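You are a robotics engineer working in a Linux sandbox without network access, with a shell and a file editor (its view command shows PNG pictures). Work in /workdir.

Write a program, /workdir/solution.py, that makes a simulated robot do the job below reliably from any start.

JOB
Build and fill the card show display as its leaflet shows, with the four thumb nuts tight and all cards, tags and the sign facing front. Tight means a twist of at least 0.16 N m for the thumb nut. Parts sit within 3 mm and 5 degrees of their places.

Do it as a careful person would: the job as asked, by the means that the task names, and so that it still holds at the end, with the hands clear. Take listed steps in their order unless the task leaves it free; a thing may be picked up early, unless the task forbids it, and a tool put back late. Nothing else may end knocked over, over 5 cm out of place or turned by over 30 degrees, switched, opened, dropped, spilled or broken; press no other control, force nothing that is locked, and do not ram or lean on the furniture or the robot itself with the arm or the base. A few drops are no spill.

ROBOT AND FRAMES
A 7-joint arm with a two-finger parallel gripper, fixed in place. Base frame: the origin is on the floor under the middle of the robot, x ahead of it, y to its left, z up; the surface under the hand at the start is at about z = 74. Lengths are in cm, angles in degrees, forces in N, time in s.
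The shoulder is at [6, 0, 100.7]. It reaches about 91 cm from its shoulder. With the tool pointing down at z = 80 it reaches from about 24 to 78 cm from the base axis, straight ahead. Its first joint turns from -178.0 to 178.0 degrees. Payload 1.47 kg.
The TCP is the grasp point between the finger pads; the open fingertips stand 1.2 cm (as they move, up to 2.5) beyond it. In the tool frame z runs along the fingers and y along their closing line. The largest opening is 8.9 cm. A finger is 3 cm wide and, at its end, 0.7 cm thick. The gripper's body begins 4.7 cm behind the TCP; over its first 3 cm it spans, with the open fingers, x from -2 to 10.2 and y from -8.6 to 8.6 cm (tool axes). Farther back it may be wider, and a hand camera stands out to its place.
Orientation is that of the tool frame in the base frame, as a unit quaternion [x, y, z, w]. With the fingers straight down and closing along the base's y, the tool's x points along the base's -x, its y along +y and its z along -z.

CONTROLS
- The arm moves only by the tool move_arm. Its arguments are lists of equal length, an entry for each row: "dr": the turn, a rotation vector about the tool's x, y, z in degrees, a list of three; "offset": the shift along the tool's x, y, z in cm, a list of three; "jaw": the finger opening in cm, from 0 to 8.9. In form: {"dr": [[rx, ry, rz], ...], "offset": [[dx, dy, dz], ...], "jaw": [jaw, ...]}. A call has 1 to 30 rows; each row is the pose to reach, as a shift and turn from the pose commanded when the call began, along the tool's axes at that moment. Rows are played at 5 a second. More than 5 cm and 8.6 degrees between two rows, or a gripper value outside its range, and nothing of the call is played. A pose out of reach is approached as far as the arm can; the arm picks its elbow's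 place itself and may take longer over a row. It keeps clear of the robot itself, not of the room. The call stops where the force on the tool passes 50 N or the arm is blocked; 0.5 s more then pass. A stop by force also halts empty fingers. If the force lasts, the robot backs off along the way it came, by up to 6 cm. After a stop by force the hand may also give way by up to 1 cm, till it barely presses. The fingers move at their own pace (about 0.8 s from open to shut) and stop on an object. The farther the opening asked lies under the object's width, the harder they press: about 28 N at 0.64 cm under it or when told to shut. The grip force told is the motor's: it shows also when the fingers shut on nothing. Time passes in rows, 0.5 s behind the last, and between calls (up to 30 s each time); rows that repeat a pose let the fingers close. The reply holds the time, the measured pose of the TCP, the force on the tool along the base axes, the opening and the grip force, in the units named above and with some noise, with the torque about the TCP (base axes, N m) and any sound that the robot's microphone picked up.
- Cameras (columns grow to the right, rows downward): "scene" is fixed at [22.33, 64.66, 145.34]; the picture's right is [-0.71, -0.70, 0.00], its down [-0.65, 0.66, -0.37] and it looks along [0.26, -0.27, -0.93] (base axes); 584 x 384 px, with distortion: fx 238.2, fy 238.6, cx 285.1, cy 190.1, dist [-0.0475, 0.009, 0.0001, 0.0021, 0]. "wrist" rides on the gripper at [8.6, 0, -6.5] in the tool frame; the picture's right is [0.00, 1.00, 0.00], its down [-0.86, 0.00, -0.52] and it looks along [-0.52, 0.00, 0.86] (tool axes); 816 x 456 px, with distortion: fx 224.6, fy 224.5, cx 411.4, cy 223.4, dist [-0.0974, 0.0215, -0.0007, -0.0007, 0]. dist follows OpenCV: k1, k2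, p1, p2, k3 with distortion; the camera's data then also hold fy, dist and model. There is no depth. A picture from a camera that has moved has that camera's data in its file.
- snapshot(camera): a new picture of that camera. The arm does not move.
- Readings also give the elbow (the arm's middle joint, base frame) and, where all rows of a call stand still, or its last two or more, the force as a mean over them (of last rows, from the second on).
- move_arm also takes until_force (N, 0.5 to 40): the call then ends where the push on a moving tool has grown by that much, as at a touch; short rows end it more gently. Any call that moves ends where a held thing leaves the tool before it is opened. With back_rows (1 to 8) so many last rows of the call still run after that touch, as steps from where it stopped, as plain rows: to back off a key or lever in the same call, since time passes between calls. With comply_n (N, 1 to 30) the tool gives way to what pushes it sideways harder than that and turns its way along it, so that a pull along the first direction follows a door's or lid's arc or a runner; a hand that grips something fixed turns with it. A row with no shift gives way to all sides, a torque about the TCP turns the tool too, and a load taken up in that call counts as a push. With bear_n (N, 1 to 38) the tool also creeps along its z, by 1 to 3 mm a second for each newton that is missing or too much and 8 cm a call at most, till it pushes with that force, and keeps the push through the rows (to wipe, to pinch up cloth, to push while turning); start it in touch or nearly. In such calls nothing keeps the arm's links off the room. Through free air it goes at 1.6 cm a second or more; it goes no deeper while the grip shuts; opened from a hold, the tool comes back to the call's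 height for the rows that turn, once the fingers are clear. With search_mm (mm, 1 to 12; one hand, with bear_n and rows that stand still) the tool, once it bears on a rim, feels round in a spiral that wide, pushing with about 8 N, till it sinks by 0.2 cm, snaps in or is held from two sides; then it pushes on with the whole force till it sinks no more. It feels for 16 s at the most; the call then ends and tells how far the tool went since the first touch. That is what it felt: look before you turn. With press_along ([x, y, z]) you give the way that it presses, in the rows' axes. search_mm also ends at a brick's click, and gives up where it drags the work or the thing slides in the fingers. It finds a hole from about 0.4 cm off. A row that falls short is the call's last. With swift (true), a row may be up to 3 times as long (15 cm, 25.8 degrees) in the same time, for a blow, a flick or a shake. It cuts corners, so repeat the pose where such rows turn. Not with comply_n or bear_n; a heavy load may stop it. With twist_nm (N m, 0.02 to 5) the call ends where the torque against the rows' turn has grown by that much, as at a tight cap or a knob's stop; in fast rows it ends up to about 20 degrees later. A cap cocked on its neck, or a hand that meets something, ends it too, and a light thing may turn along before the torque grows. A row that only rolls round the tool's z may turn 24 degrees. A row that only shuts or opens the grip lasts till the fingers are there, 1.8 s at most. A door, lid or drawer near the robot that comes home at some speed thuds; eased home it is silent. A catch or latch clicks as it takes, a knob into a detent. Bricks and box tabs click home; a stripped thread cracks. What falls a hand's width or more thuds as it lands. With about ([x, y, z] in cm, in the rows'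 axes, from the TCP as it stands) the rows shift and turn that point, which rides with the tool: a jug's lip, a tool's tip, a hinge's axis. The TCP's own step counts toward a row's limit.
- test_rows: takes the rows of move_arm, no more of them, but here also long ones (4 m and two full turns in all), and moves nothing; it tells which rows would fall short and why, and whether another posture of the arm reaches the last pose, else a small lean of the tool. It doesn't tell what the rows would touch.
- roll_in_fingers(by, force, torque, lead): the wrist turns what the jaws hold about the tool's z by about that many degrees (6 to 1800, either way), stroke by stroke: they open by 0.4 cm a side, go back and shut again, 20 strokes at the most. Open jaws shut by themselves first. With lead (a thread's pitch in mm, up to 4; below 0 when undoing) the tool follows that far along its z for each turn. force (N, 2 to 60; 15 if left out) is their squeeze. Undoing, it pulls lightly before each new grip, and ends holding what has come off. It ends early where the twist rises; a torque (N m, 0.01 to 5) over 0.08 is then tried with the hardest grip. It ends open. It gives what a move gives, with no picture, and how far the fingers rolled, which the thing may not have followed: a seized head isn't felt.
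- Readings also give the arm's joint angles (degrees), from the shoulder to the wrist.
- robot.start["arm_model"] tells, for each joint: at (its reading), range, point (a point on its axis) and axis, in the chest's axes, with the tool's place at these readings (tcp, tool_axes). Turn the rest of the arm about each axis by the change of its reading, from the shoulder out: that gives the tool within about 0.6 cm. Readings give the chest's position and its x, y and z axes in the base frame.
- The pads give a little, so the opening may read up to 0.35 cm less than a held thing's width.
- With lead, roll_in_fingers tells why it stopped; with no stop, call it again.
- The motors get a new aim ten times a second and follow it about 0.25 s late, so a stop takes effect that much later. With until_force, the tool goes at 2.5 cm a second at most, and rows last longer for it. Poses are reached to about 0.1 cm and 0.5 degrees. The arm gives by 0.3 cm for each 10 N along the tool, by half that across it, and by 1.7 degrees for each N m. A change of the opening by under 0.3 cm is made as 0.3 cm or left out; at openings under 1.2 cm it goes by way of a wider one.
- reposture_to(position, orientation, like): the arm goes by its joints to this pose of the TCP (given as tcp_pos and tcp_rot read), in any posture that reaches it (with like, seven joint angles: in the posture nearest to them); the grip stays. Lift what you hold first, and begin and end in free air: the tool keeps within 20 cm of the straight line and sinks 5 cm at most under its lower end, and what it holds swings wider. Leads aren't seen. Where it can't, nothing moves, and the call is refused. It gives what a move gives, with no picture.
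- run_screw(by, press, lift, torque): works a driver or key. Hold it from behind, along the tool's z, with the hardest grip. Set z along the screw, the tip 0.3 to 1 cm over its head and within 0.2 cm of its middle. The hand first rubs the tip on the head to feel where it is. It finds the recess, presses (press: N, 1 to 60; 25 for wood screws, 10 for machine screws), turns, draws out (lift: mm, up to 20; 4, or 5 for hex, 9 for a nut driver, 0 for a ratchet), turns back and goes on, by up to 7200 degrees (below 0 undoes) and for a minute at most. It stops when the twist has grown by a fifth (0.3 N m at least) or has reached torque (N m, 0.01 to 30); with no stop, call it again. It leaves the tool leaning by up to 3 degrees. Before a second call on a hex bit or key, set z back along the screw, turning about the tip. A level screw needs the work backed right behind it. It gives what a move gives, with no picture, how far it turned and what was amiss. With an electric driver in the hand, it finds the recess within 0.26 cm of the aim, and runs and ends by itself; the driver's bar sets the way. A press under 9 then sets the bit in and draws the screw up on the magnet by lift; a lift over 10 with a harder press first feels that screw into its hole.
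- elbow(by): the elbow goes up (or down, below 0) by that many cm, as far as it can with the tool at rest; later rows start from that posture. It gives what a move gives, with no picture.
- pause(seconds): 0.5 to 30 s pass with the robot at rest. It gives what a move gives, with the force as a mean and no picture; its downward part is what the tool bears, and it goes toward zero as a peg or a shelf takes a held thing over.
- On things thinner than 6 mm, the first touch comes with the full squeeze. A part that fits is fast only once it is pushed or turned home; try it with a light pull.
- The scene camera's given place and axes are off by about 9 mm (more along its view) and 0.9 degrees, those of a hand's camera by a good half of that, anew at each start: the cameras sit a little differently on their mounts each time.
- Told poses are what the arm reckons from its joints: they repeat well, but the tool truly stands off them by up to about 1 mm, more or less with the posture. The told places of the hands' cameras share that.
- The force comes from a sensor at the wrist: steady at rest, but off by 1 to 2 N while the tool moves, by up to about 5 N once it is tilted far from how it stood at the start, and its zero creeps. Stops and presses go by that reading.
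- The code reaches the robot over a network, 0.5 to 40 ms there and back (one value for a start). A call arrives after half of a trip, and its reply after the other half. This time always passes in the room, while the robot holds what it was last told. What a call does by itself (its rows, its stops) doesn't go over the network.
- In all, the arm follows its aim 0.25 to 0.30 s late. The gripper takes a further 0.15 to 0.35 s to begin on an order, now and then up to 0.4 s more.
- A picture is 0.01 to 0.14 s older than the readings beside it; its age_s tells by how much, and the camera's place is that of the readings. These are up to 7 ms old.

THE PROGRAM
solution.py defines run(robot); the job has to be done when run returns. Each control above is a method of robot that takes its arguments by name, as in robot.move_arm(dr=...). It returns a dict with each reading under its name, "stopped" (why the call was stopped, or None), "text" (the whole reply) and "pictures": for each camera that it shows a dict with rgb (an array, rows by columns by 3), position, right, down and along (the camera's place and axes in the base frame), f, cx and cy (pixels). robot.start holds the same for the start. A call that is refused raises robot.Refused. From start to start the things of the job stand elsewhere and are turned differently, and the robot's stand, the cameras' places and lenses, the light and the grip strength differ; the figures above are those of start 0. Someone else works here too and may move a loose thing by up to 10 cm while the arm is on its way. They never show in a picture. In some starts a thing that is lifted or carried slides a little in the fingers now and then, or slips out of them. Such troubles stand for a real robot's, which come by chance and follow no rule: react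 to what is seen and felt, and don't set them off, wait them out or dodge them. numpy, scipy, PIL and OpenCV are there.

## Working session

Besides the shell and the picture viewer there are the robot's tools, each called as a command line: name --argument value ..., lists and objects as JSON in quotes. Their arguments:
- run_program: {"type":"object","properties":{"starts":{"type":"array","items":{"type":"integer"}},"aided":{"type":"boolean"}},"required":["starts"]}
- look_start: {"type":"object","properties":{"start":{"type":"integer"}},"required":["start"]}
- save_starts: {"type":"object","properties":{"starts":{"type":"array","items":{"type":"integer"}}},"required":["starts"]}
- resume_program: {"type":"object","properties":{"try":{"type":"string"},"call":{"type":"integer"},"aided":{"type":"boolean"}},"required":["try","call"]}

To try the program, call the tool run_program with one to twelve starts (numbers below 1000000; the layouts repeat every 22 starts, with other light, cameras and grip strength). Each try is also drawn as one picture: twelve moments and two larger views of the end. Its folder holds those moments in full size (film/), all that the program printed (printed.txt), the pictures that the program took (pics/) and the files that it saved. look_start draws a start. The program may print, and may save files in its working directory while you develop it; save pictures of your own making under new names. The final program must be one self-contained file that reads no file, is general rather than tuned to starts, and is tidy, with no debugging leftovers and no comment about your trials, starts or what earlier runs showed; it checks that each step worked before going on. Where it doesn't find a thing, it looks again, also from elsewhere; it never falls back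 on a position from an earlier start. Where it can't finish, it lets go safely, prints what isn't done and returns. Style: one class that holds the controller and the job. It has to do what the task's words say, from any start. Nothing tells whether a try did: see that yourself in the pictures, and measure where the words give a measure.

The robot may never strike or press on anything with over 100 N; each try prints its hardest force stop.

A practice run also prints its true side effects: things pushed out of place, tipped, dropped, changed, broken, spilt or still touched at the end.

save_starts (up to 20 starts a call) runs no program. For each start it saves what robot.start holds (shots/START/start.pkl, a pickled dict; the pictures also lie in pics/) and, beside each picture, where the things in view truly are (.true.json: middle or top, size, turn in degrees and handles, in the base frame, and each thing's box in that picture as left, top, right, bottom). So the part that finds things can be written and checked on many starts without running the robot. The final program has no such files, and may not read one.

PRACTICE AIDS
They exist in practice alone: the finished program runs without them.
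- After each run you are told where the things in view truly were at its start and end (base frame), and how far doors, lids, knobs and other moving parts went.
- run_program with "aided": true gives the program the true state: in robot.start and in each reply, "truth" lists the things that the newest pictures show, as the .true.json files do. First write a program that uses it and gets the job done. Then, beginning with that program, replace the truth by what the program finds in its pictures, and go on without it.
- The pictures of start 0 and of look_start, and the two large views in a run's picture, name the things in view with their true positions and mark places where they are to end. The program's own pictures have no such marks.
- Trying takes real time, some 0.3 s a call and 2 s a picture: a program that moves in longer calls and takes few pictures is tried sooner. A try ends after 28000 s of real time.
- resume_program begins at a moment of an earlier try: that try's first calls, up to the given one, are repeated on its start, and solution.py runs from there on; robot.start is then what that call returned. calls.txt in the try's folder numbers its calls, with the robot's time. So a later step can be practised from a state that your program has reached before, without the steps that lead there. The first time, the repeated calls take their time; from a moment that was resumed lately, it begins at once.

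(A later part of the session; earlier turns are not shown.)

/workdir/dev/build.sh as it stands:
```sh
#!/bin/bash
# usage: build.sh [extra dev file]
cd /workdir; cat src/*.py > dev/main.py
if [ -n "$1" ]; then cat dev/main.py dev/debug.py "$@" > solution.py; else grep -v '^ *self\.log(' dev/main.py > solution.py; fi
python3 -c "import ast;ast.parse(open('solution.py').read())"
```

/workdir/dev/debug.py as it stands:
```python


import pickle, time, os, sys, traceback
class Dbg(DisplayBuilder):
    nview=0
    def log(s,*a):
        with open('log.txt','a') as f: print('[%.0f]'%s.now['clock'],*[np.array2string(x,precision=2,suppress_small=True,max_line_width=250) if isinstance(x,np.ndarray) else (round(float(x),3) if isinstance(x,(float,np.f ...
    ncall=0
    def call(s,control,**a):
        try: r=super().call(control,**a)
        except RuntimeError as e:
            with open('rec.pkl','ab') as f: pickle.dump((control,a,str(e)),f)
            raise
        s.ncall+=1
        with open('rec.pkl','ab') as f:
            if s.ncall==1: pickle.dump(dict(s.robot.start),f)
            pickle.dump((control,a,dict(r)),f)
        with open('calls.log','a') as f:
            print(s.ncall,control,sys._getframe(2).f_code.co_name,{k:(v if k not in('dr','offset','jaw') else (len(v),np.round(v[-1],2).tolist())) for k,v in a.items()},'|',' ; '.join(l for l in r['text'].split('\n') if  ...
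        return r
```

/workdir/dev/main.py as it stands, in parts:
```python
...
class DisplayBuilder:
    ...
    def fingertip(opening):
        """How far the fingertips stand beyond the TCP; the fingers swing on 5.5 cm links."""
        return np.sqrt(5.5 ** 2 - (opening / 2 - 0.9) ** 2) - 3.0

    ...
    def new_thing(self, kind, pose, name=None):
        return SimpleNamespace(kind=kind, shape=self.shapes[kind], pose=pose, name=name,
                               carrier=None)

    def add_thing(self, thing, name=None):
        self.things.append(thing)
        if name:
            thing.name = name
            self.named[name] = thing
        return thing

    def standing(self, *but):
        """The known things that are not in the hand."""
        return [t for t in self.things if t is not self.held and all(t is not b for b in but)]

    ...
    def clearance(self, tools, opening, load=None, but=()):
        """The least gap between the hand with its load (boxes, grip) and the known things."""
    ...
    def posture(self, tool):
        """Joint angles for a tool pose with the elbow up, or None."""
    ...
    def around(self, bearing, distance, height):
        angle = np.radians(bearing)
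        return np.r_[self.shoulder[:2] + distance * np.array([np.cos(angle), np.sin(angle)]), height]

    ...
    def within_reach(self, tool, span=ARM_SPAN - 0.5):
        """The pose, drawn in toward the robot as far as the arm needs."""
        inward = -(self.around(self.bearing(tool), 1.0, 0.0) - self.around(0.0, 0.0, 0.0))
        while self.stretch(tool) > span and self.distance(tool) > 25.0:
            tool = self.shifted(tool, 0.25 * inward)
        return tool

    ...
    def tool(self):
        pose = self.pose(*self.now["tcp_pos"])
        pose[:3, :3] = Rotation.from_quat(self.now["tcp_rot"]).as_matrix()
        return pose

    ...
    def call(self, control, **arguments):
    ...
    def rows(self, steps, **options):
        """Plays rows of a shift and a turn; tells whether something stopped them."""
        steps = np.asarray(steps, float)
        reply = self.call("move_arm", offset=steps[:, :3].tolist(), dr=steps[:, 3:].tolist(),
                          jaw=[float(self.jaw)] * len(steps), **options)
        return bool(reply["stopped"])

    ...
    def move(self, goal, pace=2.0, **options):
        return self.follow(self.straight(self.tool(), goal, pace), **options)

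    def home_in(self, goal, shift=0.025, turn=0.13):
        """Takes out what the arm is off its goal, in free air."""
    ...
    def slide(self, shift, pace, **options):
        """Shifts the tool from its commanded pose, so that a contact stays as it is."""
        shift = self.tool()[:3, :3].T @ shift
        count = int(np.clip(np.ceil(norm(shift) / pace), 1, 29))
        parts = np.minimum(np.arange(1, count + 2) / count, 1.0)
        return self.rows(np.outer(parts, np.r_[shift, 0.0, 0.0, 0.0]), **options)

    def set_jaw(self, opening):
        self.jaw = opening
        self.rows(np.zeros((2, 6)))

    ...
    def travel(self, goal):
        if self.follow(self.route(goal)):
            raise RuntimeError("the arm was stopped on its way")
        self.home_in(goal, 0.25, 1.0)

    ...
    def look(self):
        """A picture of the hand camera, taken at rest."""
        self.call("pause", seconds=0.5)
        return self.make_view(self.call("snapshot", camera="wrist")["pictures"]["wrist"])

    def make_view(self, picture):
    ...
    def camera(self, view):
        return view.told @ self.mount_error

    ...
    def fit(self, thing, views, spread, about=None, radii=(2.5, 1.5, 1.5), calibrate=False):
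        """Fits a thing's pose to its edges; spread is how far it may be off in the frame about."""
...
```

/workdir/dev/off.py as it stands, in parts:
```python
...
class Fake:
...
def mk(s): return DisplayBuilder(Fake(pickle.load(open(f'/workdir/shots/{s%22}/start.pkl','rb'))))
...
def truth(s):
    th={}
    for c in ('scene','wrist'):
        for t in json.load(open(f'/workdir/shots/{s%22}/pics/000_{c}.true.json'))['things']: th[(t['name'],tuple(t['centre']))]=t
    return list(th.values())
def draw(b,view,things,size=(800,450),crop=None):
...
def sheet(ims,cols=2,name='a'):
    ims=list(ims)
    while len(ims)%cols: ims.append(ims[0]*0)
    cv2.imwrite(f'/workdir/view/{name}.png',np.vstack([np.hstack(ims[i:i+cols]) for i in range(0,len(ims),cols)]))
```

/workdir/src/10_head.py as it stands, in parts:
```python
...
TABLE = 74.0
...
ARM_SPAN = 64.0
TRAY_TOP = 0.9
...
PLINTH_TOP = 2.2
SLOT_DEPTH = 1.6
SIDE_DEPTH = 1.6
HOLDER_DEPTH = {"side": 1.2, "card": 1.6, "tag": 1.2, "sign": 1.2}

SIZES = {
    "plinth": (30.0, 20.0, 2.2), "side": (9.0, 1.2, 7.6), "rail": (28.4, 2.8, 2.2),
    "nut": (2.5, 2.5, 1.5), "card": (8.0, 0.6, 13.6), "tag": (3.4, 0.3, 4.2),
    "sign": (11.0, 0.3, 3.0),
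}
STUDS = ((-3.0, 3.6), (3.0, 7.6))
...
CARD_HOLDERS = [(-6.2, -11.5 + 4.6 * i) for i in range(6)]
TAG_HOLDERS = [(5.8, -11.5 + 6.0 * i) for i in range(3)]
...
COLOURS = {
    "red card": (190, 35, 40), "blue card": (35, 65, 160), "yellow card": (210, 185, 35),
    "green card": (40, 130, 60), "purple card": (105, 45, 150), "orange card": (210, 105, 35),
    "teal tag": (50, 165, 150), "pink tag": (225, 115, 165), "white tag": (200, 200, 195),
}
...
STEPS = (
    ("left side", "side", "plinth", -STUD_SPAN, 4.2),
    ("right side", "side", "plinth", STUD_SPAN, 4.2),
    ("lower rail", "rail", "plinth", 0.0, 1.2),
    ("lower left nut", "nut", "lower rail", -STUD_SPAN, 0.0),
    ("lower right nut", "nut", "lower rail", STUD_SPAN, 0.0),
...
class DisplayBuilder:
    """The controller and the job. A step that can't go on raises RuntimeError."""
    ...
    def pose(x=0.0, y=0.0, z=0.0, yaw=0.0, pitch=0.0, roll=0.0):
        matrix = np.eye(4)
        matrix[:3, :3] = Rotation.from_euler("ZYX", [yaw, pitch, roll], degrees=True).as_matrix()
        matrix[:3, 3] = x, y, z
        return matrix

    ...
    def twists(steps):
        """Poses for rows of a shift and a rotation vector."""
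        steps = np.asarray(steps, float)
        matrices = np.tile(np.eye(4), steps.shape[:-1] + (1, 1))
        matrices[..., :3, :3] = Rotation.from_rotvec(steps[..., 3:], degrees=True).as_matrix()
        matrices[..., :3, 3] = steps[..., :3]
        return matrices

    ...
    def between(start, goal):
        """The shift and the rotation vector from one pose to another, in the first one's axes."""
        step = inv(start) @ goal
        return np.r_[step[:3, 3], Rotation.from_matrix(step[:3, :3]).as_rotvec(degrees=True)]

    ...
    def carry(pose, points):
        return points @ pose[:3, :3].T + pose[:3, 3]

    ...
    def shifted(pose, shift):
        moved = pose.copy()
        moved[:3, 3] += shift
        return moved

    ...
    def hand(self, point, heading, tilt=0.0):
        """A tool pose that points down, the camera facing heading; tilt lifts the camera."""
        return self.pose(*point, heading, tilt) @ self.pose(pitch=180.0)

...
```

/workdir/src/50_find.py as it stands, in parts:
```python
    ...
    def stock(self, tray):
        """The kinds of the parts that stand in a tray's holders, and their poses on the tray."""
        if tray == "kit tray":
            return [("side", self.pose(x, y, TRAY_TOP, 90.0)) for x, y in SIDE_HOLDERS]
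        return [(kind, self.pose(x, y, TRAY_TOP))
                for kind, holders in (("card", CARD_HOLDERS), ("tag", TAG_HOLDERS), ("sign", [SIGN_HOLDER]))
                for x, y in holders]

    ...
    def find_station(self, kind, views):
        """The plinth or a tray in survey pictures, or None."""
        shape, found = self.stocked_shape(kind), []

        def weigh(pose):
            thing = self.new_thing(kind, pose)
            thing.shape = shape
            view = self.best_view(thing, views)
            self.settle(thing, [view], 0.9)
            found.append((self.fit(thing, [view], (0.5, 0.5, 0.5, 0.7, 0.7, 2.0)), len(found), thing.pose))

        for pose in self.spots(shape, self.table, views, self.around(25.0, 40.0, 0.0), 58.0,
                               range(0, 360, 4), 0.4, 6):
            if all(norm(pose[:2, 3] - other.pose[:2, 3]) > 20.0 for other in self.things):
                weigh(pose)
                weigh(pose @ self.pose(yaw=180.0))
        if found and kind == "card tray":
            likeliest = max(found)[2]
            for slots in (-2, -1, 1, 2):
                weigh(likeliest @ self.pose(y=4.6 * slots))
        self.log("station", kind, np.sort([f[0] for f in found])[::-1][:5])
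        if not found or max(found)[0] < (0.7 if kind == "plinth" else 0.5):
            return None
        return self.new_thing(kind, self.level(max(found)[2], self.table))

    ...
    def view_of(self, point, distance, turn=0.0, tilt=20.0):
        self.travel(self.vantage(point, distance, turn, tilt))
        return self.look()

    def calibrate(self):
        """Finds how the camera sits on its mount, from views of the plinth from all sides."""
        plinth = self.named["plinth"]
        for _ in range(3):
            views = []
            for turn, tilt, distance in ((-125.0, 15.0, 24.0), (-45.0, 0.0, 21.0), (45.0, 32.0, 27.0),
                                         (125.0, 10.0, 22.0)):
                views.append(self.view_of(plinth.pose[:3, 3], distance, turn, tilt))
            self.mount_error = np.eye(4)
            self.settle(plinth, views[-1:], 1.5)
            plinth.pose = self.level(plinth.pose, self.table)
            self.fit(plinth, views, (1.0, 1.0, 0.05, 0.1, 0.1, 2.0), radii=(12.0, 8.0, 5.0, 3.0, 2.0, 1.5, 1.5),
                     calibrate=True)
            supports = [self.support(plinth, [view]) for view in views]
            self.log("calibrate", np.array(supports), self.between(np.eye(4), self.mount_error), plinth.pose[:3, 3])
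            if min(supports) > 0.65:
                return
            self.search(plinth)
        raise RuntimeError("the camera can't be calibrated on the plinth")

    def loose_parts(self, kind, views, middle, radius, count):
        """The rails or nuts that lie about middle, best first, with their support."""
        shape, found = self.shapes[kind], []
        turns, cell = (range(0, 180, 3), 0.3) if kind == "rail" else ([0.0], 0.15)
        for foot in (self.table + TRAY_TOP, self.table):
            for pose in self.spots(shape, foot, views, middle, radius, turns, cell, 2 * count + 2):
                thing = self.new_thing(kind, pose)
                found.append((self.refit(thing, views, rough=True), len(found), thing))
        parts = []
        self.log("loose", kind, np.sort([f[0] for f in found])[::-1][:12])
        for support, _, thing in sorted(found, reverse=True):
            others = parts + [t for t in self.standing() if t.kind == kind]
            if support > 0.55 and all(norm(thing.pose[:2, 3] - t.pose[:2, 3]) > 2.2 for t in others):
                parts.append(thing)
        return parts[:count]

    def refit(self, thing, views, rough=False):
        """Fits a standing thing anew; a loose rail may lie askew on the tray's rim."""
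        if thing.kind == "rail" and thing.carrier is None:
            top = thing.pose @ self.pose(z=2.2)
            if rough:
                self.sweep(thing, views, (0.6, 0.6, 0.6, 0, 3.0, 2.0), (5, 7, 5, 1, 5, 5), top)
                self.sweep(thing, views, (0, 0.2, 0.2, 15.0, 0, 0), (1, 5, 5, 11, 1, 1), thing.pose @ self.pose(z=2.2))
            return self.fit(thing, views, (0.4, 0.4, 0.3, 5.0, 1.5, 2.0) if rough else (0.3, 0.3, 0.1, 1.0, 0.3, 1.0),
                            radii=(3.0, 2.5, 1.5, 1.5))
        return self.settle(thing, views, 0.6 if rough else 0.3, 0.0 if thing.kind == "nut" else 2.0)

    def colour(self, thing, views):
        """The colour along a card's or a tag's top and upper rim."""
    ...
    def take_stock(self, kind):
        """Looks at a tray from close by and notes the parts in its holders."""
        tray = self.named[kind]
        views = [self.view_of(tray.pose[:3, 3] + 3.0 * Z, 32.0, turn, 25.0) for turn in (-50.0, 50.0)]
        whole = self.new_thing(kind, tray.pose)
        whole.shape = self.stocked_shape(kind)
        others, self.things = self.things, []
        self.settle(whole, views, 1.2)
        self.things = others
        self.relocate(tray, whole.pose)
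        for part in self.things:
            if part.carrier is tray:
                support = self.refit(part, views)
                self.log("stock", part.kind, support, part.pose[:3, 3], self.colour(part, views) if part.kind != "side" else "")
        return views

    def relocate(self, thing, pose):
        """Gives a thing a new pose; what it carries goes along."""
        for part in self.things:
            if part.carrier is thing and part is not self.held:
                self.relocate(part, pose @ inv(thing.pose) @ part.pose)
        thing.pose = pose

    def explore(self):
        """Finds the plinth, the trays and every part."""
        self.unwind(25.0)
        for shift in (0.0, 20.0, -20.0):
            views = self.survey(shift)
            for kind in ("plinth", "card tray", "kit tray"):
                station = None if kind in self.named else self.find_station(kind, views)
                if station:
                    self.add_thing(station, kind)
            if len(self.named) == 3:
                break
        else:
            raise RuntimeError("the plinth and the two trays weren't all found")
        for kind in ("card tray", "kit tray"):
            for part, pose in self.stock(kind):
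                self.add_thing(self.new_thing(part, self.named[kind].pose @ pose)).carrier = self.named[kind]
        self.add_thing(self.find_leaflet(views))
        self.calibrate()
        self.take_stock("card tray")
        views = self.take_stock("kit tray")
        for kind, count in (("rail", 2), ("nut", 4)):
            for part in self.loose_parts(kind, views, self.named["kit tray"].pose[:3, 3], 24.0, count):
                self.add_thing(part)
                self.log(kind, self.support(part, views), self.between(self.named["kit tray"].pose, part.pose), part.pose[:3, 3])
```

```bash
cd /workdir; cat runs/007_start0/log.txt runs/007_start6/log.txt; cut -c1-330 runs/007_start0/calls.log | head -24
```

```text
[20] station plinth [0.99 0.93 0.55 0.47 0.46]
[20] station card tray [0.8  0.55 0.55 0.54 0.52]
[20] station kit tray [0.74 0.71 0.44 0.42 0.39]
[20] leaflet 0.848 [  6.72  19.47  -0.13 -30.2   -1.01   4.08]
[51] calibrate [0.98 0.93 0.99 0.99] [-0.16  0.17 -0.27  0.16 -0.09  0.03] [40.05 39.79 73.89]
[65] stock card 0.921 [ 7.68 61.35 74.68] [ 97.29 124.25 192.73]
[65] stock card 0.959 [10.99 64.65 74.7 ] [222.24 146.78  86.  ]
[65] stock card 0.958 [14.24 67.94 74.74] [ 75.35 159.74  88.12]
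[65] stock card 0.909 [17.54 71.2  74.74] [183.21  66.8   61.25]
[65] stock card 0.914 [20.8  74.46 74.74] [123.59  79.28 151.03]
[65] stock card 0.743 [24.06 77.68 74.75] [194.38 171.53  52.06]
[65] stock tag 0.645 [16.39 53.12 74.69] [ 69.56 114.88  93.95]
[65] stock tag 0.581 [20.68 57.39 74.7 ] [138.96 131.87 109.11]
[65] stock tag 0.859 [24.69 61.43 74.71] [186.97 125.54 123.99]
[65] stock sign 0.864 [30.38 67.15 74.72] [177.8  168.03 122.13]
[78] stock side 0.709 [58.59 17.08 74.7 ] 
[78] stock side 0.812 [68.53 26.97 74.7 ] 
[78] loose rail [0.98 0.97 0.97 0.97 0.95 0.85 0.84 0.83 0.83 0.82 0.73 0.72]
[78] rail 0.983 [ 4.23  0.02  0.88 -2.62 -2.76 89.97] [67.99 17.63 74.68]
[78] rail 0.969 [13.24 -4.89  0.7   4.3   5.85 71.63] [70.89  7.79 74.49]
[78] loose nut [1.   0.99 0.99 0.96 0.95 0.95 0.94 0.93 0.87 0.83 0.81 0.81]
[78] nut 1.0 [-8.75  3.04  0.17  0.   -0.15 44.99] [60.95 28.95 74.01]
[78] nut 0.988 [ -8.74 -10.29   0.16   0.    -0.14  44.99] [51.53 19.52 74.01]
[78] nut 0.961 [-10.07  -3.01   0.16   0.    -0.15  44.99] [55.73 25.61 74.01]
[78] nut 0.947 [-8.74  9.72  0.18  0.   -0.15 44.99] [65.67 33.67 74.  ]
[21] station plinth [0.97 0.57 0.41 0.34 0.32]
[21] station card tray [0.23 0.21 0.21 0.2  0.2 ]
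[21] station kit tray [0.63 0.52 0.45 0.43 0.43]
[43] station card tray [0.2  0.18 0.17 0.17 0.16]
[59] station card tray [0.3  0.26 0.24 0.23 0.21]
[59] Traceback (most recent call last):
  File "solution.py", line 955, in run
    try: b.explore()
         ~~~~~~~~~^^
  File "solution.py", line 920, in explore
    raise RuntimeError("the plinth and the two trays weren't all found")
RuntimeError: the plinth and the two trays weren't all found

1 move_arm follow {'offset': (5, [-0.0, 0.02, -9.95]), 'dr': (5, [0.0, 0.0, -0.0]), 'jaw': (5, 8.9)} | clock: 1.6 ; tcp_pos: [46.54, 8.74, 109.99] ; tcp_rot: [-0.001, 1.0, 0.001, 0.0] ; wrist_force: [0.0, 0.7, 0.4] ; moment: [-0.1, -0.01, 0.0] ; gripper_width: 8.87 ; finger_force: 0.0 ; joint angles: [92.9, -33.2, -59.3, 106.3, 
2 reposture_to explore {'position': [51.32538935183249, 21.12091308703497, 110.0], 'like': [24.993296412165876, -11.53544068325246, -2.4802250322863983e-05, 114.05459425476778, 0.00915536828324548, 57.4837358141952, -0.003176704871862057], 'orientation': [0.9614638770465722, 0.2131514098652128, 0.1695320224998768, -0.03758434453
3 move_arm follow {'offset': (4, [-0.02, -0.02, -0.05]), 'dr': (4, [0.06, 5.08, -0.02]), 'jaw': (4, 8.9)} | clock: 6.4 ; tcp_pos: [51.29, 21.12, 110.06] ; tcp_rot: [0.953, 0.213, 0.211, -0.046] ; wrist_force: [0.5, 0.3, 0.0] ; moment: [-0.03, 0.04, -0.02] ; gripper_width: 8.87 ; finger_force: 0.2 ; joint angles: [24.7, -14.9, 0.
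4 pause survey {'seconds': 0.5} | clock: 7.4 ; tcp_pos: [51.3, 21.13, 110.06] ; tcp_rot: [0.953, 0.213, 0.211, -0.046] ; wrist_force: [0.5, 0.2, -0.3] ; mean force: [0.41, 0.39, -0.32] ; moment: [0.0, 0.03, -0.01] ; gripper_width: 8.87 ; finger_force: 0.2 ; joint angles: [24.7, -14.8, 0.3, 119.4, 0.1, 50.5, -0.2]
5 snapshot survey {'camera': 'wrist'} | taken
6 move_arm follow {'offset': (16, [-13.16, -35.38, -6.14]), 'dr': (16, [19.03, 0.11, -40.59]), 'jaw': (16, 8.9)} | clock: 11.2 ; tcp_pos: [23.14, 47.05, 110.07] ; tcp_rot: [0.802, 0.557, 0.178, -0.124] ; wrist_force: [0.4, 0.3, 0.1] ; moment: [-0.02, 0.03, -0.01] ; gripper_width: 8.87 ; finger_force: 0.1 ; joint angles: [45.7, -
7 pause survey {'seconds': 0.5} | clock: 12.2 ; tcp_pos: [23.15, 47.04, 110.06] ; tcp_rot: [0.802, 0.557, 0.178, -0.124] ; wrist_force: [0.4, 0.5, 0.0] ; mean force: [0.41, 0.43, 0.2] ; moment: [-0.04, 0.04, -0.01] ; gripper_width: 8.87 ; finger_force: 0.1 ; joint angles: [45.7, -15.9, 21.5, 119.3, 8.5, 50.7, -5.8]
8 snapshot survey {'camera': 'wrist'} | taken
9 move_arm follow {'offset': (29, [-45.03, 50.36, -21.02]), 'dr': (29, [-37.91, -0.01, 81.15]), 'jaw': (29, 8.9)} | clock: 18.6 ; tcp_pos: [53.34, -16.94, 109.85] ; tcp_rot: [0.962, -0.167, 0.212, 0.036] ; wrist_force: [0.4, 0.1, -0.5] ; moment: [-0.02, 0.03, 0.0] ; gripper_width: 8.87 ; finger_force: 0.1 ; joint angles: [-0.6, 
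10 move_arm follow {'offset': (2, [-0.18, 0.28, -0.25]), 'dr': (2, [-0.22, 0.16, 0.26]), 'jaw': (2, 8.9)} | clock: 19.5 ; tcp_pos: [53.02, -17.08, 110.03] ; tcp_rot: [0.961, -0.17, 0.214, 0.04] ; wrist_force: [0.0, 0.3, 0.1] ; moment: [-0.03, 0.0, -0.01] ; gripper_width: 8.87 ; finger_force: 0.0 ; joint angles: [-0.9, -15.6, -16
11 pause survey {'seconds': 0.5} | clock: 20.5 ; tcp_pos: [53.03, -17.08, 110.03] ; tcp_rot: [0.961, -0.17, 0.214, 0.04] ; wrist_force: [0.0, 0.5, -0.1] ; mean force: [0.21, 0.43, -0.02] ; moment: [-0.07, 0.0, -0.02] ; gripper_width: 8.87 ; finger_force: 0.1 ; joint angles: [-0.9, -15.6, -16.8, 119.6, -7.1, 50.4, 5.3]
12 snapshot survey {'camera': 'wrist'} | taken
13 move_arm follow {'offset': (30, [-36.67, -49.18, 3.63]), 'dr': (30, [-18.86, -9.46, 52.24]), 'jaw': (30, 8.9)} | clock: 32.9 ; tcp_pos: [40.11, 39.92, 91.14] ; tcp_rot: [0.784, -0.607, 0.104, 0.08] ; wrist_force: [0.3, 0.5, -0.2] ; moment: [-0.08, 0.05, -0.01] ; gripper_width: 8.87 ; finger_force: 0.1 ; joint angles: [35.4, 2
14 move_arm follow {'offset': (2, [-0.64, -0.08, 2.48]), 'dr': (2, [-0.07, -0.08, 0.08]), 'jaw': (2, 8.9)} | clock: 33.9 ; tcp_pos: [40.18, 39.92, 88.64] ; tcp_rot: [0.784, -0.607, 0.1, 0.078] ; wrist_force: [-0.2, 0.4, -0.3] ; moment: [-0.08, -0.03, 0.02] ; gripper_width: 8.87 ; finger_force: 0.0 ; joint angles: [35.3, 23.6, 21
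15 pause view_of {'seconds': 0.5} | clock: 35.0 ; tcp_pos: [40.16, 39.94, 88.66] ; tcp_rot: [0.784, -0.607, 0.1, 0.077] ; wrist_force: [0.2, 0.5, -0.1] ; mean force: [0.19, 0.4, -0.29] ; moment: [-0.08, 0.04, 0.0] ; gripper_width: 8.87 ; finger_force: 0.1 ; joint angles: [35.3, 23.6, 21.8, 100.2, -20.8, 69.1, 141.1]
16 snapshot view_of {'camera': 'wrist'} | taken
17 move_arm follow {'offset': (17, [-0.38, -2.14, 3.15]), 'dr': (17, [10.08, -12.1, -79.45]), 'jaw': (17, 8.9)} | clock: 38.9 ; tcp_pos: [42.37, 40.11, 85.49] ; tcp_rot: [0.999, 0.037, 0.002, 0.0] ; wrist_force: [0.2, -0.1, 0.0] ; moment: [0.01, 0.03, 0.01] ; gripper_width: 8.87 ; finger_force: 0.0 ; joint angles: [18.4, 24.2, 3
18 pause view_of {'seconds': 0.5} | clock: 39.9 ; tcp_pos: [42.38, 40.11, 85.52] ; tcp_rot: [0.999, 0.037, 0.002, 0.0] ; wrist_force: [0.2, 0.1, -0.1] ; mean force: [0.3, 0.15, -0.05] ; moment: [-0.01, 0.02, 0.01] ; gripper_width: 8.87 ; finger_force: 0.0 ; joint angles: [18.4, 24.1, 32.6, 108.9, -16.5, 51.5, 54.9]
19 snapshot view_of {'camera': 'wrist'} | taken
20 move_arm follow {'offset': (23, [-2.23, 4.44, -5.41]), 'dr': (23, [25.3, 24.87, -87.54]), 'jaw': (23, 8.9)} | clock: 45.1 ; tcp_pos: [40.5, 35.47, 90.91] ; tcp_rot: [0.654, 0.705, 0.186, -0.202] ; wrist_force: [0.5, 0.0, 0.0] ; moment: [0.03, 0.04, 0.01] ; gripper_width: 8.87 ; finger_force: 0.1 ; joint angles: [0.0, 0.4, 38.
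21 pause view_of {'seconds': 0.5} | clock: 46.1 ; tcp_pos: [40.48, 35.49, 90.9] ; tcp_rot: [0.654, 0.705, 0.186, -0.201] ; wrist_force: [0.1, 0.1, -0.2] ; mean force: [0.24, -0.02, -0.09] ; moment: [0.04, -0.01, -0.02] ; gripper_width: 8.87 ; finger_force: 0.0 ; joint angles: [0.0, 0.4, 38.4, 133.2, 46.2, 36.9, -91.4]
22 snapshot view_of {'camera': 'wrist'} | taken
23 move_arm follow {'offset': (18, [1.53, -0.49, 5.94]), 'dr': (18, [28.69, -18.13, -75.24]), 'jaw': (18, 8.9)} | clock: 50.3 ; tcp_pos: [39.57, 39.9, 86.67] ; tcp_rot: [0.046, 0.995, 0.006, -0.088] ; wrist_force: [0.5, 0.8, -0.4] ; moment: [-0.11, 0.09, 0.02] ; gripper_width: 8.87 ; finger_force: 0.2 ; joint angles: [12.2, 25.3
24 pause view_of {'seconds': 0.5} | clock: 51.3 ; tcp_pos: [39.58, 39.88, 86.69] ; tcp_rot: [0.046, 0.995, 0.006, -0.087] ; wrist_force: [0.4, 0.4, -0.3] ; mean force: [0.36, 0.61, -0.32] ; moment: [-0.06, 0.07, 0.01] ; gripper_width: 8.87 ; finger_force: 0.1 ; joint angles: [12.2, 25.3, 39.1, 106.7, -8.6, 59.2, -120.6]
```

```bash
cd /workdir; cat >> dev/off.py <<'E'

DisplayBuilder.log=lambda s,*a: print(*[np.round(x,2) if isinstance(x,(np.ndarray,float)) else x for x in a])
def records(run):
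    R=[]
    with open(f'/workdir/runs/{run}/rec.pkl','rb') as f:
        while True:
            try: R.append(pickle.load(f))
            except EOFError: return R
def load(run):
    """builder and views (by call number)"""
    R=records(run); b=DisplayBuilder(Fake(R[0])); V={}
    for i,(c,a,r) in enumerate(R[1:],1):
        if isinstance(r,str): continue
        if 'tcp_pos' in r: b.now=r
        if c=='snapshot' and 'wrist' in r['pictures']: V[i]=b.make_view(r['pictures']['wrist']); V[i].truth=r.get('truth')
    return b,V
def raw(v,size=(800,447)): return cv2.resize(np.clip(v.image[...,::-1],0,255).astype(np.uint8),size)
E
cat > dev/t.py <<'E'
from off import *
b,V=load('007_start6'); k=list(V); print(k)
b0,V0=load('007_start0'); k0=list(V0)
sheet([raw(V[k[0]]),raw(V[k[1]]),raw(V[k[4]]),raw(V0[k0[-1]])])
E
python3 dev/t.py
```

```text
[5, 8, 11, 14, 17, 20, 23, 26, 30]
```

View /workdir/view/a.png

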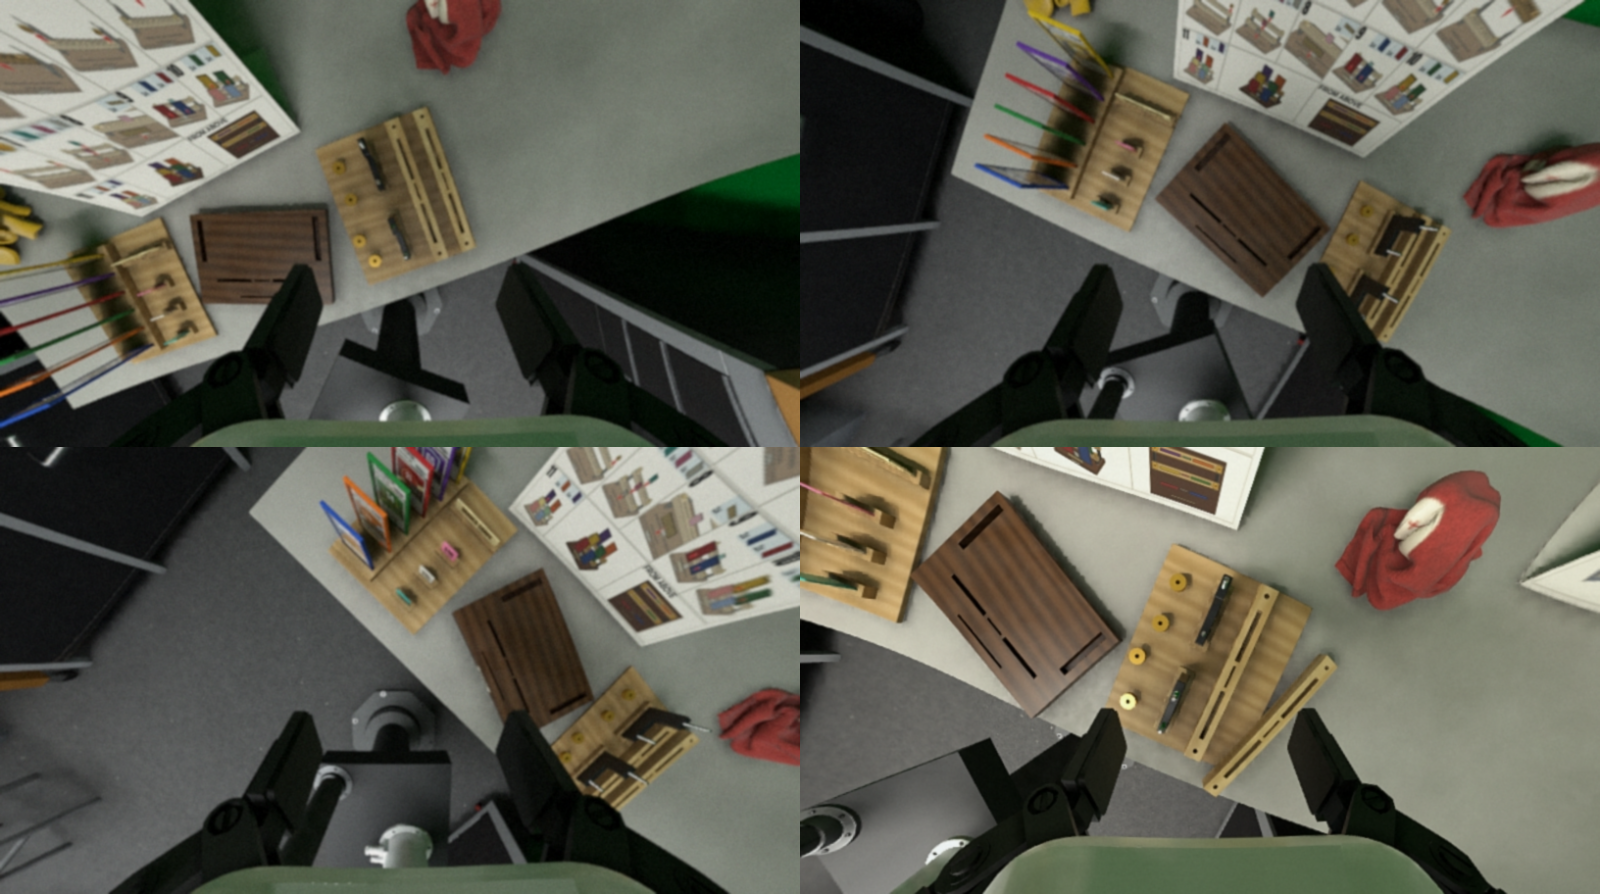

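```bash
cd /workdir; python3 - <<'E'
p='src/50_find.py'; s=open(p).read()
s=s.replace("self.around(25.0, 40.0, 0.0), 58.0,","self.around(30.0, 28.0, 0.0), 72.0,")
open(p,'w').write(s)
E
cat > dev/t.py <<'E'
from off import *
b,V=load('007_start6'); k=list(V)
t0=time.time()
for kind in ('plinth','card tray','kit tray'): b.add_thing(b.find_station(kind,[V[i] for i in k[:3]]),kind)
print(time.time()-t0)
b,V=load('007_start0'); k=list(V); b.mount_error=b.twists([-0.16,0.17,-0.27,0.16,-0.09,0.03]); W=[V[i] for i in k[-2:]]
ims=[]
for z in (74.0,74.75):
    t=b.new_thing('nut',b.pose(51.53,19.52,z) if z<74.5 else b.pose(51.9,19.5,z)); print(b.refit(t,W,True),t.pose[:3,3])
    ims+=[draw(b,v,[t],(400,400)) for v in W]
sheet(ims,4)
print([ (np.round(b.camera(v)[:3,3],1)) for v in W])
E
python3 dev/t.py
```

```text
station plinth [0.98 0.6  0.47 0.42 0.37]
station card tray [0.69 0.58 0.51 0.49 0.49]
station kit tray [0.64 0.51 0.45 0.42 0.42]
6.536235809326172
0.8803418803418803 [51.51 19.52 74.01]
0.8376068376068376 [51.84 19.56 74.74]
[array([ 67.8,  19.1, 109.2]), array([ 66. ,  23.7, 109.1])]
```

View /workdir/view/a.png

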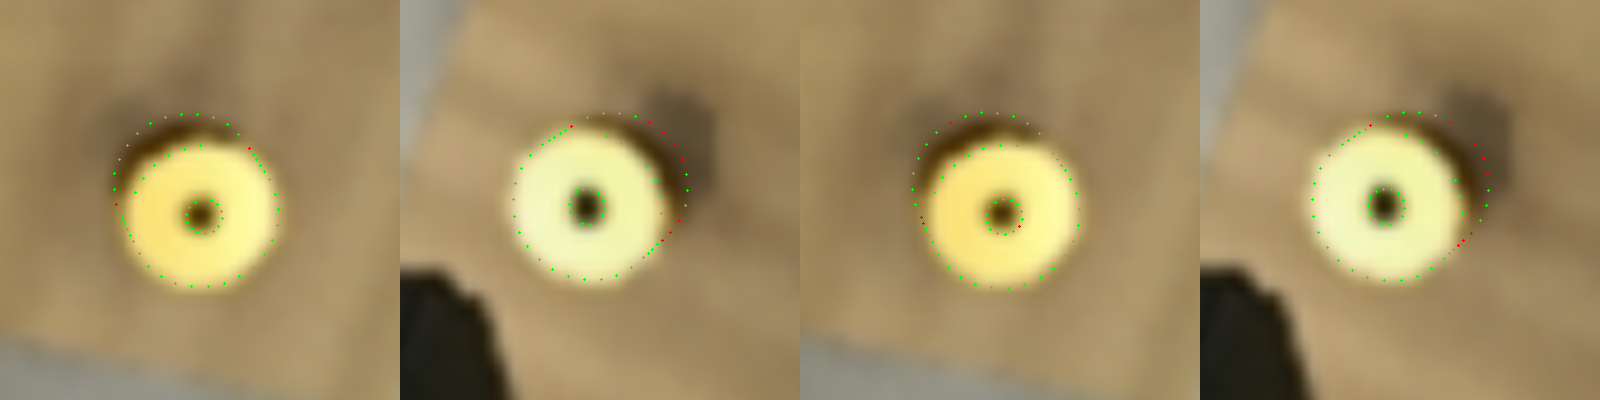

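```bash
cd /workdir; python3 - <<'E'
p='src/50_find.py'; s=open(p).read()
s=s.replace("self.view_of(tray.pose[:3, 3] + 3.0 * Z, 32.0, turn, 25.0) for turn in (-50.0, 50.0)]","self.view_of(tray.pose[:3, 3] + 3.0 * Z, 31.0, turn, 10.0) for turn in (-65.0, 65.0)]")
s=s.replace("""            if min(supports) > 0.65:
                return
""","""            if min(supports) > 0.65:
                self.table = plinth.pose[2, 3]
                for thing in self.standing(plinth):
                    thing.pose = self.shifted(thing.pose, (self.table - TABLE) * Z)
                return
""")
open(p,'w').write(s)
E
cat > src/60_hand.py <<'E'
    # ------------------------------------------------------------------ grasps

    def grasps(self, kind):
        """Ways to hold a part: a cost, the tool's pose in the part's frame, the opening before."""
        length, thickness, height = SIZES[kind]
        tip, ways = self.fingertip(thickness), []
        if kind == "nut":
            ways = [(0.0, self.hand((0.0, 0.0, 0.25 + tip), heading)) for heading in range(0, 360, 15)]
        for heading, sign in ((0.0, 1.0), (180.0, -1.0)) * (kind != "nut"):
            if kind == "side":
                ways.append((0.0, self.hand((2.7, 0.0, 4.4 + tip), heading)))
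            elif kind == "rail":
                ways += [(abs(x) + 4.0 * (z > 1.0), self.hand((x, 0.0, z + tip), heading))
                         for x in (0.0, 1.5, -1.5, 3.0, -3.0) for z in (0.45, 1.4)]
            elif kind == "card":
                for lean in (0, 10, -10, 20, -20, 30, -30, 45, -45, 60, -60, 75, -75):
                    pads = self.hand((2.5 * np.sin(np.radians(lean)), 0.0, height - 1.6 - abs(lean) / 75.0),
                                     heading, sign * lean)
                    if sign * lean <= 10:
                        ways.append((abs(lean) / 6.0, pads @ self.pose(z=1.5 - tip)))
            else:
                for lean in (0, 10, -10, 20, -20, 30, -30):
                    low = GRIP_HEIGHT[kind] + 1.5 * abs(np.sin(np.radians(lean)))
                    ways.append((abs(lean) / 4.0, self.hand((0.0, 0.0, low), heading, sign * lean)
                                 @ self.pose(z=-tip)))
        return [(cost + extra, grasp, max(1.8, thickness + spare))
                for cost, grasp in ways for extra, spare in ((0.0, 1.6), (2.0, 0.8))]

    def strain(self, tool, part, opening):
        """How awkward it is to take or leave a part at a tool pose; infinite if it can't be."""
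        stretch = max(self.stretch(self.shifted(tool, rise * Z)) for rise in (0.0, 2.5))
        if stretch > ARM_SPAN - 0.3:
            return np.inf
        shut = self.clearance([tool], SIZES[part.kind][1], but=[part])[0]
        gaps = self.clearance([tool, self.shifted(tool, 0.9 * Z)], opening, but=[part])
        angles = self.posture(tool)
        if min(shut, gaps[0]) < 0.1 or angles is None:
            return np.inf
        return (6.0 * max(0.0, 1.0 - gaps[1]) + max(0.0, abs(angles[6]) - 135.0) / 5.0
                + abs(angles[6]) / 200.0 + 0.7 * max(0.0, stretch - ARM_SPAN + 3.0))

    def best_grasp(self, part, seats, start=None):
        """The cheapest grasp that takes a part to one of seats: cost, grasp and opening."""
        start = part.pose if start is None else start
        best = np.inf, None, None
        for cost, grasp, opening in sorted(self.grasps(part.kind), key=lambda way: way[0]):
            if cost < best[0]:
                cost += self.strain(start @ grasp, part, opening)
            if cost < best[0] and seats:
                cost += min(self.strain(seat @ grasp, part, self.release_opening(part)) for seat in seats)
            if cost < best[0]:
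                best = cost, grasp, opening
        return best

    @staticmethod
    def release_opening(part):
        return max(1.8, SIZES[part.kind][1] + 1.0)

    # ------------------------------------------------------------------ seats

    def stud(self, side, level):
        x, z = STUDS[level == "upper"]
        return self.carry(self.named[side + " side"].pose, np.array([x, 0.0, z]))

    def seat(self, step):
        """The pose in which a step's part ends, from where its carriers are now."""
        name, kind, carrier, x, y = step
        base = self.named[carrier].pose
        if kind == "side":
            return base @ self.pose(x, y, PLINTH_TOP - SIDE_DEPTH, 90.0)
        if kind == "rail":
            left, right = (self.stud(side, name.split()[0]) for side in ("left", "right"))
            return self.pose(*(left + right) / 2, np.degrees(np.arctan2(*(right - left)[1::-1])))
        if kind == "nut":
            level, side, _ = name.split()
            return self.pose(*self.stud(side, level) + SIZES["rail"][2] * Z)
        return base @ self.pose(x, y, PLINTH_TOP - SLOT_DEPTH)

    def twins(self, kind, pose):
        """The poses that are as good as this one."""
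        count = {"rail": 2, "nut": 24}.get(kind, 1)
        return [pose @ self.pose(yaw=360.0 * i / count) for i in range(count)]

E
python3 - <<'E'
p='/workdir/src/10_head.py'; s=open(p).read()
s=s.replace('HOLDER_DEPTH = ','GRIP_HEIGHT = {"tag": 1.95, "sign": 1.9}\nHOLDER_DEPTH = ')
open(p,'w').write(s)
E
cat > dev/plan.py <<'E'
from off import *
def world(s):
    b=mk(s); T=truth(s); g=lambda n:[t for t in T if t['name']==n]
    P=g('display plinth')[0]; b.add_thing(b.new_thing('plinth',b.pose(*P['centre'][:2],74,P['yaw'])),'plinth')
    for n,(x,y) in (('blue card slab',CARD_HOLDERS[0]),('teal price tag',TAG_HOLDERS[0])):
        if g(n): c=g(n)[0]; break
    tr=b.add_thing(b.new_thing('card tray',b.pose(*c['centre'][:2],74,c['yaw'])@b.pose(-x,-y)),'card tray')
    for (k,p),n in zip(b.stock('card tray'),['blue card','orange card','green card','red card','purple card','yellow card','teal tag','white tag','pink tag','sign']):
        b.add_thing(b.new_thing(k,tr.pose@p),n).carrier=tr
    for st in STEPS[:8]:
        b.add_thing(b.new_thing(st[1],b.seat(st)),st[0])
    return b
if __name__=='__main__':
  for s in range(22):
    b=world(s); out=[]; t0=time.time()
    for st in STEPS[8:]:
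        part=b.named[st[0]]; seat=b.seat(st)
        c,G,o=b.best_grasp(part,[seat]); tag=''
        if G is None: c,G,o=b.best_grasp(part,[]); tag='P'
        out.append('%s:%s'%(st[0][:3],'NONE' if G is None else '%s%d/%.0f'%(tag,round(np.degrees(np.arcsin(-G[0,2]))),c)))
        part.pose=seat
    print(s,*out,'%.1fs'%(time.time()-t0))
E
python3 dev/plan.py
```

```text
0 tea:0/1 pin:0/1 whi:0/1 sig:10/4 blu:0/1 red:10/4 gre:0/2 yel:P60/12 ora:0/1 pur:P30/6 0.1s
1 tea:0/1 pin:0/1 whi:0/1 sig:0/6 blu:0/1 red:10/4 gre:0/2 yel:P45/8 ora:0/1 pur:P20/5 0.2s
2 tea:30/8 pin:30/8 whi:0/7 sig:20/6 blu:0/0 red:0/0 gre:0/0 yel:0/2 ora:0/0 pur:0/0 0.3s
3 tea:0/1 pin:0/1 whi:0/1 sig:0/1 blu:0/1 red:0/1 gre:0/1 yel:10/4 ora:0/1 pur:0/1 0.1s
4 tea:0/7 pin:30/8 whi:30/8 sig:30/8 blu:0/0 red:0/0 gre:0/0 yel:P20/5 ora:0/0 pur:0/2 0.4s
5 tea:0/1 pin:0/1 whi:0/1 sig:0/1 blu:0/1 red:0/1 gre:0/1 yel:P20/4 ora:0/1 pur:10/2 0.1s
6 tea:0/1 pin:0/1 whi:0/1 sig:10/4 blu:0/0 red:P20/4 gre:10/3 yel:P45/10 ora:0/1 pur:P30/7 0.2s
7 tea:0/2 pin:0/1 whi:0/1 sig:0/1 blu:0/1 red:10/3 gre:0/1 yel:P30/6 ora:0/1 pur:P20/4 0.1s
8 tea:0/2 pin:0/1 whi:0/1 sig:-10/4 blu:0/1 red:0/1 gre:0/1 yel:0/1 ora:0/1 pur:0/1 0.1s
9 tea:0/1 pin:0/1 whi:0/1 sig:0/1 blu:0/1 red:0/1 gre:0/1 yel:10/2 ora:0/1 pur:0/1 0.1s
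10 tea:0/1 pin:0/1 whi:0/1 sig:0/3 blu:0/1 red:0/1 gre:0/1 yel:0/1 ora:0/1 pur:0/1 0.1s
11 tea:0/1 pin:0/1 whi:0/1 sig:0/1 blu:0/1 red:0/1 gre:0/1 yel:0/1 ora:0/1 pur:0/1 0.1s
12 tea:0/3 pin:0/2 whi:0/1 sig:0/3 blu:0/0 red:P20/4 gre:10/2 yel:P45/9 ora:0/1 pur:P30/6 0.2s
13 tea:0/7 pin:30/8 whi:30/8 sig:30/8 blu:0/0 red:0/0 gre:0/0 yel:10/3 ora:0/0 pur:0/1 0.3s
14 tea:0/7 pin:0/5 whi:0/4 sig:0/4 blu:0/0 red:0/1 gre:0/0 yel:P30/6 ora:0/0 pur:10/3 0.2s
15 tea:0/1 pin:0/1 whi:-10/4 sig:0/1 blu:0/1 red:0/2 gre:0/1 yel:P30/6 ora:0/1 pur:10/4 0.1s
16 tea:-10/6 pin:0/3 whi:-10/5 sig:0/1 blu:0/3 red:10/2 gre:0/2 yel:P30/6 ora:0/2 pur:P20/4 0.2s
17 tea:0/1 pin:0/1 whi:-10/4 sig:0/2 blu:0/1 red:10/3 gre:0/1 yel:P45/8 ora:0/1 pur:P20/5 0.1s
18 tea:10/6 pin:20/6 whi:20/6 sig:20/7 blu:0/0 red:0/1 gre:0/0 yel:P20/5 ora:0/0 pur:10/3 0.3s
19 tea:0/6 pin:0/7 whi:20/8 sig:0/10 blu:0/0 red:0/0 gre:0/0 yel:0/0 ora:0/0 pur:0/0 0.4s
20 tea:0/1 pin:0/1 whi:0/1 sig:0/1 blu:0/1 red:0/1 gre:0/1 yel:P20/5 ora:0/1 pur:10/2 0.1s
21 tea:0/7 pin:30/8 whi:30/8 sig:30/8 blu:0/0 red:0/0 gre:0/0 yel:0/1 ora:0/0 pur:0/0 0.4s
```

```bash
cd /workdir; python3 - <<'E'
p='src/60_hand.py'; s=open(p).read()
s=s.replace("max(0.0, abs(angles[6]) - 135.0) / 5.0","max(0.0, abs(angles[6]) - 145.0) / 15.0")
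s+='''    # ------------------------------------------------------------------ taking and setting down

    def update(self, thing, views, rough=False):
        """Refits a standing thing, with all it carries; tells whether it is where it was."""
        before = thing.pose
        support = self.refit(thing, views, rough)
        after, thing.pose = thing.pose, before
        self.log("  update", thing.name or thing.kind, support, self.between(before, after))
        if support < 0.5:
            return False
        self.relocate(thing, after)
        return True

    def watch(self, view):
        """Refits the held part in the fingers."""
        part, before = self.held, self.grip
        part.pose = view.tool @ self.grip
        support = self.fit(part, [view], (0.15, 0.08, 0.1, 0.3, 0.7, 0.4), view.tool)
        self.grip = view.grip = inv(view.tool) @ part.pose
        self.log("  watch", support, self.between(np.eye(4), self.grip @ inv(before)))

    def pick(self, part, seats):
        _, grasp, opening = self.best_grasp(part, seats)
        if grasp is None:
            raise RuntimeError("it can't be grasped where it is")
        self.log("pick", part.name, grasp[:3, 3], np.degrees(np.arcsin(-grasp[0, 2])), opening)
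        back = self.pose(z=-(SIZES[part.kind][2] + 3.2 * (part.kind == "side") - grasp[2, 3] + 5.5))
        self.jaw = opening
        self.travel(part.pose @ grasp @ back)
        if not self.update(part, [self.look()], rough=True):
            raise RuntimeError("it isn't where it was")
        self.home_in(part.pose @ grasp @ back @ self.pose(z=2.0), 0.04, 0.2)
        goal = part.pose @ grasp
        if self.move(goal, 0.5, until_force=8.0):
            raise RuntimeError("the fingers met something")
        self.home_in(goal, 0.03, 0.15)
        self.set_jaw(0.0)
        self.log("  gripped", self.opening(), np.array(self.now["wrist_force"]), self.between(goal, self.tool()))
        if abs(self.opening() - SIZES[part.kind][1] + 0.1) > 0.35:
            raise RuntimeError("the fingers missed it")
        self.held, self.grip, part.carrier = part, inv(grasp), None
        self.slide((HOLDER_DEPTH.get(part.kind, 0.5) + 0.8) * Z, 0.3)
        self.log("  lifted", self.opening(), np.array(self.now["wrist_force"]))

    def place(self, step):
        name, kind, carrier = step[:3]
        part, level = self.held, name.split()[0]
        marks = {"rail": ["left side", "right side"],
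                 "nut": [level + " rail", name.split()[-2 * (kind == "nut")] + " side"]}.get(kind, [carrier])
        opening, entry = self.release_opening(part), ENTRY[kind]
        twin = min(self.twins(kind, np.eye(4)),
                   key=lambda twin: self.strain(self.seat(step) @ twin @ inv(self.grip), part, opening))

        def above(height):
            return self.shifted(self.seat(step) @ twin @ inv(self.grip), height * Z)

        self.travel(self.within_reach(above(entry + 8.0)))
        view = self.look()
        self.watch(view)
        self.update(self.named["plinth"], [view], rough=True)
        self.travel(above(entry + 1.2))
        for _ in range(3):
            view = self.look()
            self.watch(view)
            for mark in marks:
                self.update(self.named[mark], [view])
            miss = self.between(view.tool, above(entry + 1.2))
            self.log("  miss", miss)
            if norm(miss[:2]) < 0.15 and norm(miss[3:]) < 0.7:
                break
            self.home_in(above(entry + 1.2))
        self.home_in(above(entry + 0.4))
        stopped = self.slide(-(entry + 1.0) * Z, 0.12, until_force=4.0)
        left = self.tool()[2, 3] - above(0.0)[2, 3]
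        self.log("  down", stopped, left, np.array(self.now["wrist_force"]), np.array(self.now["moment"]), self.now["stopped"])
        if left > 0.7:
            stopped = self.rows(np.zeros((3, 6)), bear_n=8.0, search_mm=4.0)
            left = self.tool()[2, 3] - above(0.0)[2, 3]
            self.log("  search", left, self.between(above(0.0), self.tool()), self.now["text"].split("\\n")[0], self.now["stopped"])
        if kind == "nut":
            for _ in range(4):
                reply = self.call("roll_in_fingers", by=1800.0, force=15.0, torque=0.22, lead=1.0)
                self.log("  roll", reply["text"], self.tool()[2, 3] - above(0.0)[2, 3])
                if reply["stopped"]:
                    break
        part.pose, part.carrier = self.seat(step) @ twin, self.named[carrier]
        self.held = None
        self.set_jaw(opening)
        self.move(self.shifted(self.tool(), (7.0 if kind == "side" else 4.0) * Z), 1.0)
        self.named[name], part.name = part, name
        self.update(part, [self.look()])

    def name_by_colour(self, views):
        for kind in ("card", "tag"):
            parts = [t for t in self.things if t.kind == kind]
            names = [name for name in COLOURS if name.endswith(kind)]
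            seen, known = np.array([self.colour(p, views) for p in parts]), np.array([COLOURS[n] for n in names])
            seen, known = (np.log(c + 20.0) - np.log(c + 20.0).mean(1, keepdims=True) for c in (seen, known))
            for i, j in zip(*linear_sum_assignment(norm(seen[:, None] - known[None], axis=2))):
                parts[i].name = names[j]
            self.log("colours", [p.name for p in parts])

    def do(self, step):
        name, kind = step[:2]
        seats = self.twins(kind, self.seat(step))[::3 if kind == "nut" else 1]
        parts = [t for t in self.things if t.kind == kind and t.name in (None, name)]
        part = min(parts, key=lambda t: self.best_grasp(t, seats)[0])
        self.pick(part, seats)
        self.place(step)

'''
open(p,'w').write(s)
p='src/50_find.py'; s=open(p).read()
s=s.replace('''        self.take_stock("card tray")\n''','''        self.name_by_colour(self.take_stock("card tray"))\n''')
s=s.replace('''            if support > 0.55 and all(''','''            if kind == "nut" and abs(thing.pose[2, 3] - self.ground(thing.pose)) > 0.4:
                continue
            if support > 0.55 and all(''')
s=s.replace('''    def refit(''','''    def ground(self, pose):
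        """The height of the tray or the table under a pose."""
        for kind in ("kit tray", "card tray"):
            if (np.abs(self.between(self.named[kind].pose, pose)[:2]) < (12.0, 15.0)).all():
                return self.table + TRAY_TOP
        return self.table

    def refit(''')
open(p,'w').write(s)
p='src/10_head.py'; s=open(p).read()
s=s.replace('HOLDER_DEPTH = ','ENTRY = {"side": SIDE_DEPTH, "rail": 3.2, "nut": 1.0, "card": SLOT_DEPTH, "tag": SLOT_DEPTH, "sign": SLOT_DEPTH}\nHOLDER_DEPTH = ')
open(p,'w').write(s)
E
cat > dev/r1.py <<'E'
def run(robot):
    b=Dbg(robot)
    try:
        b.explore()
        for st in STEPS[:4]: b.do(st)
    except Exception: b.log(traceback.format_exc()); print(traceback.format_exc()[-600:])
E
bash dev/build.sh dev/r1.py
```

```text
(no output)
```

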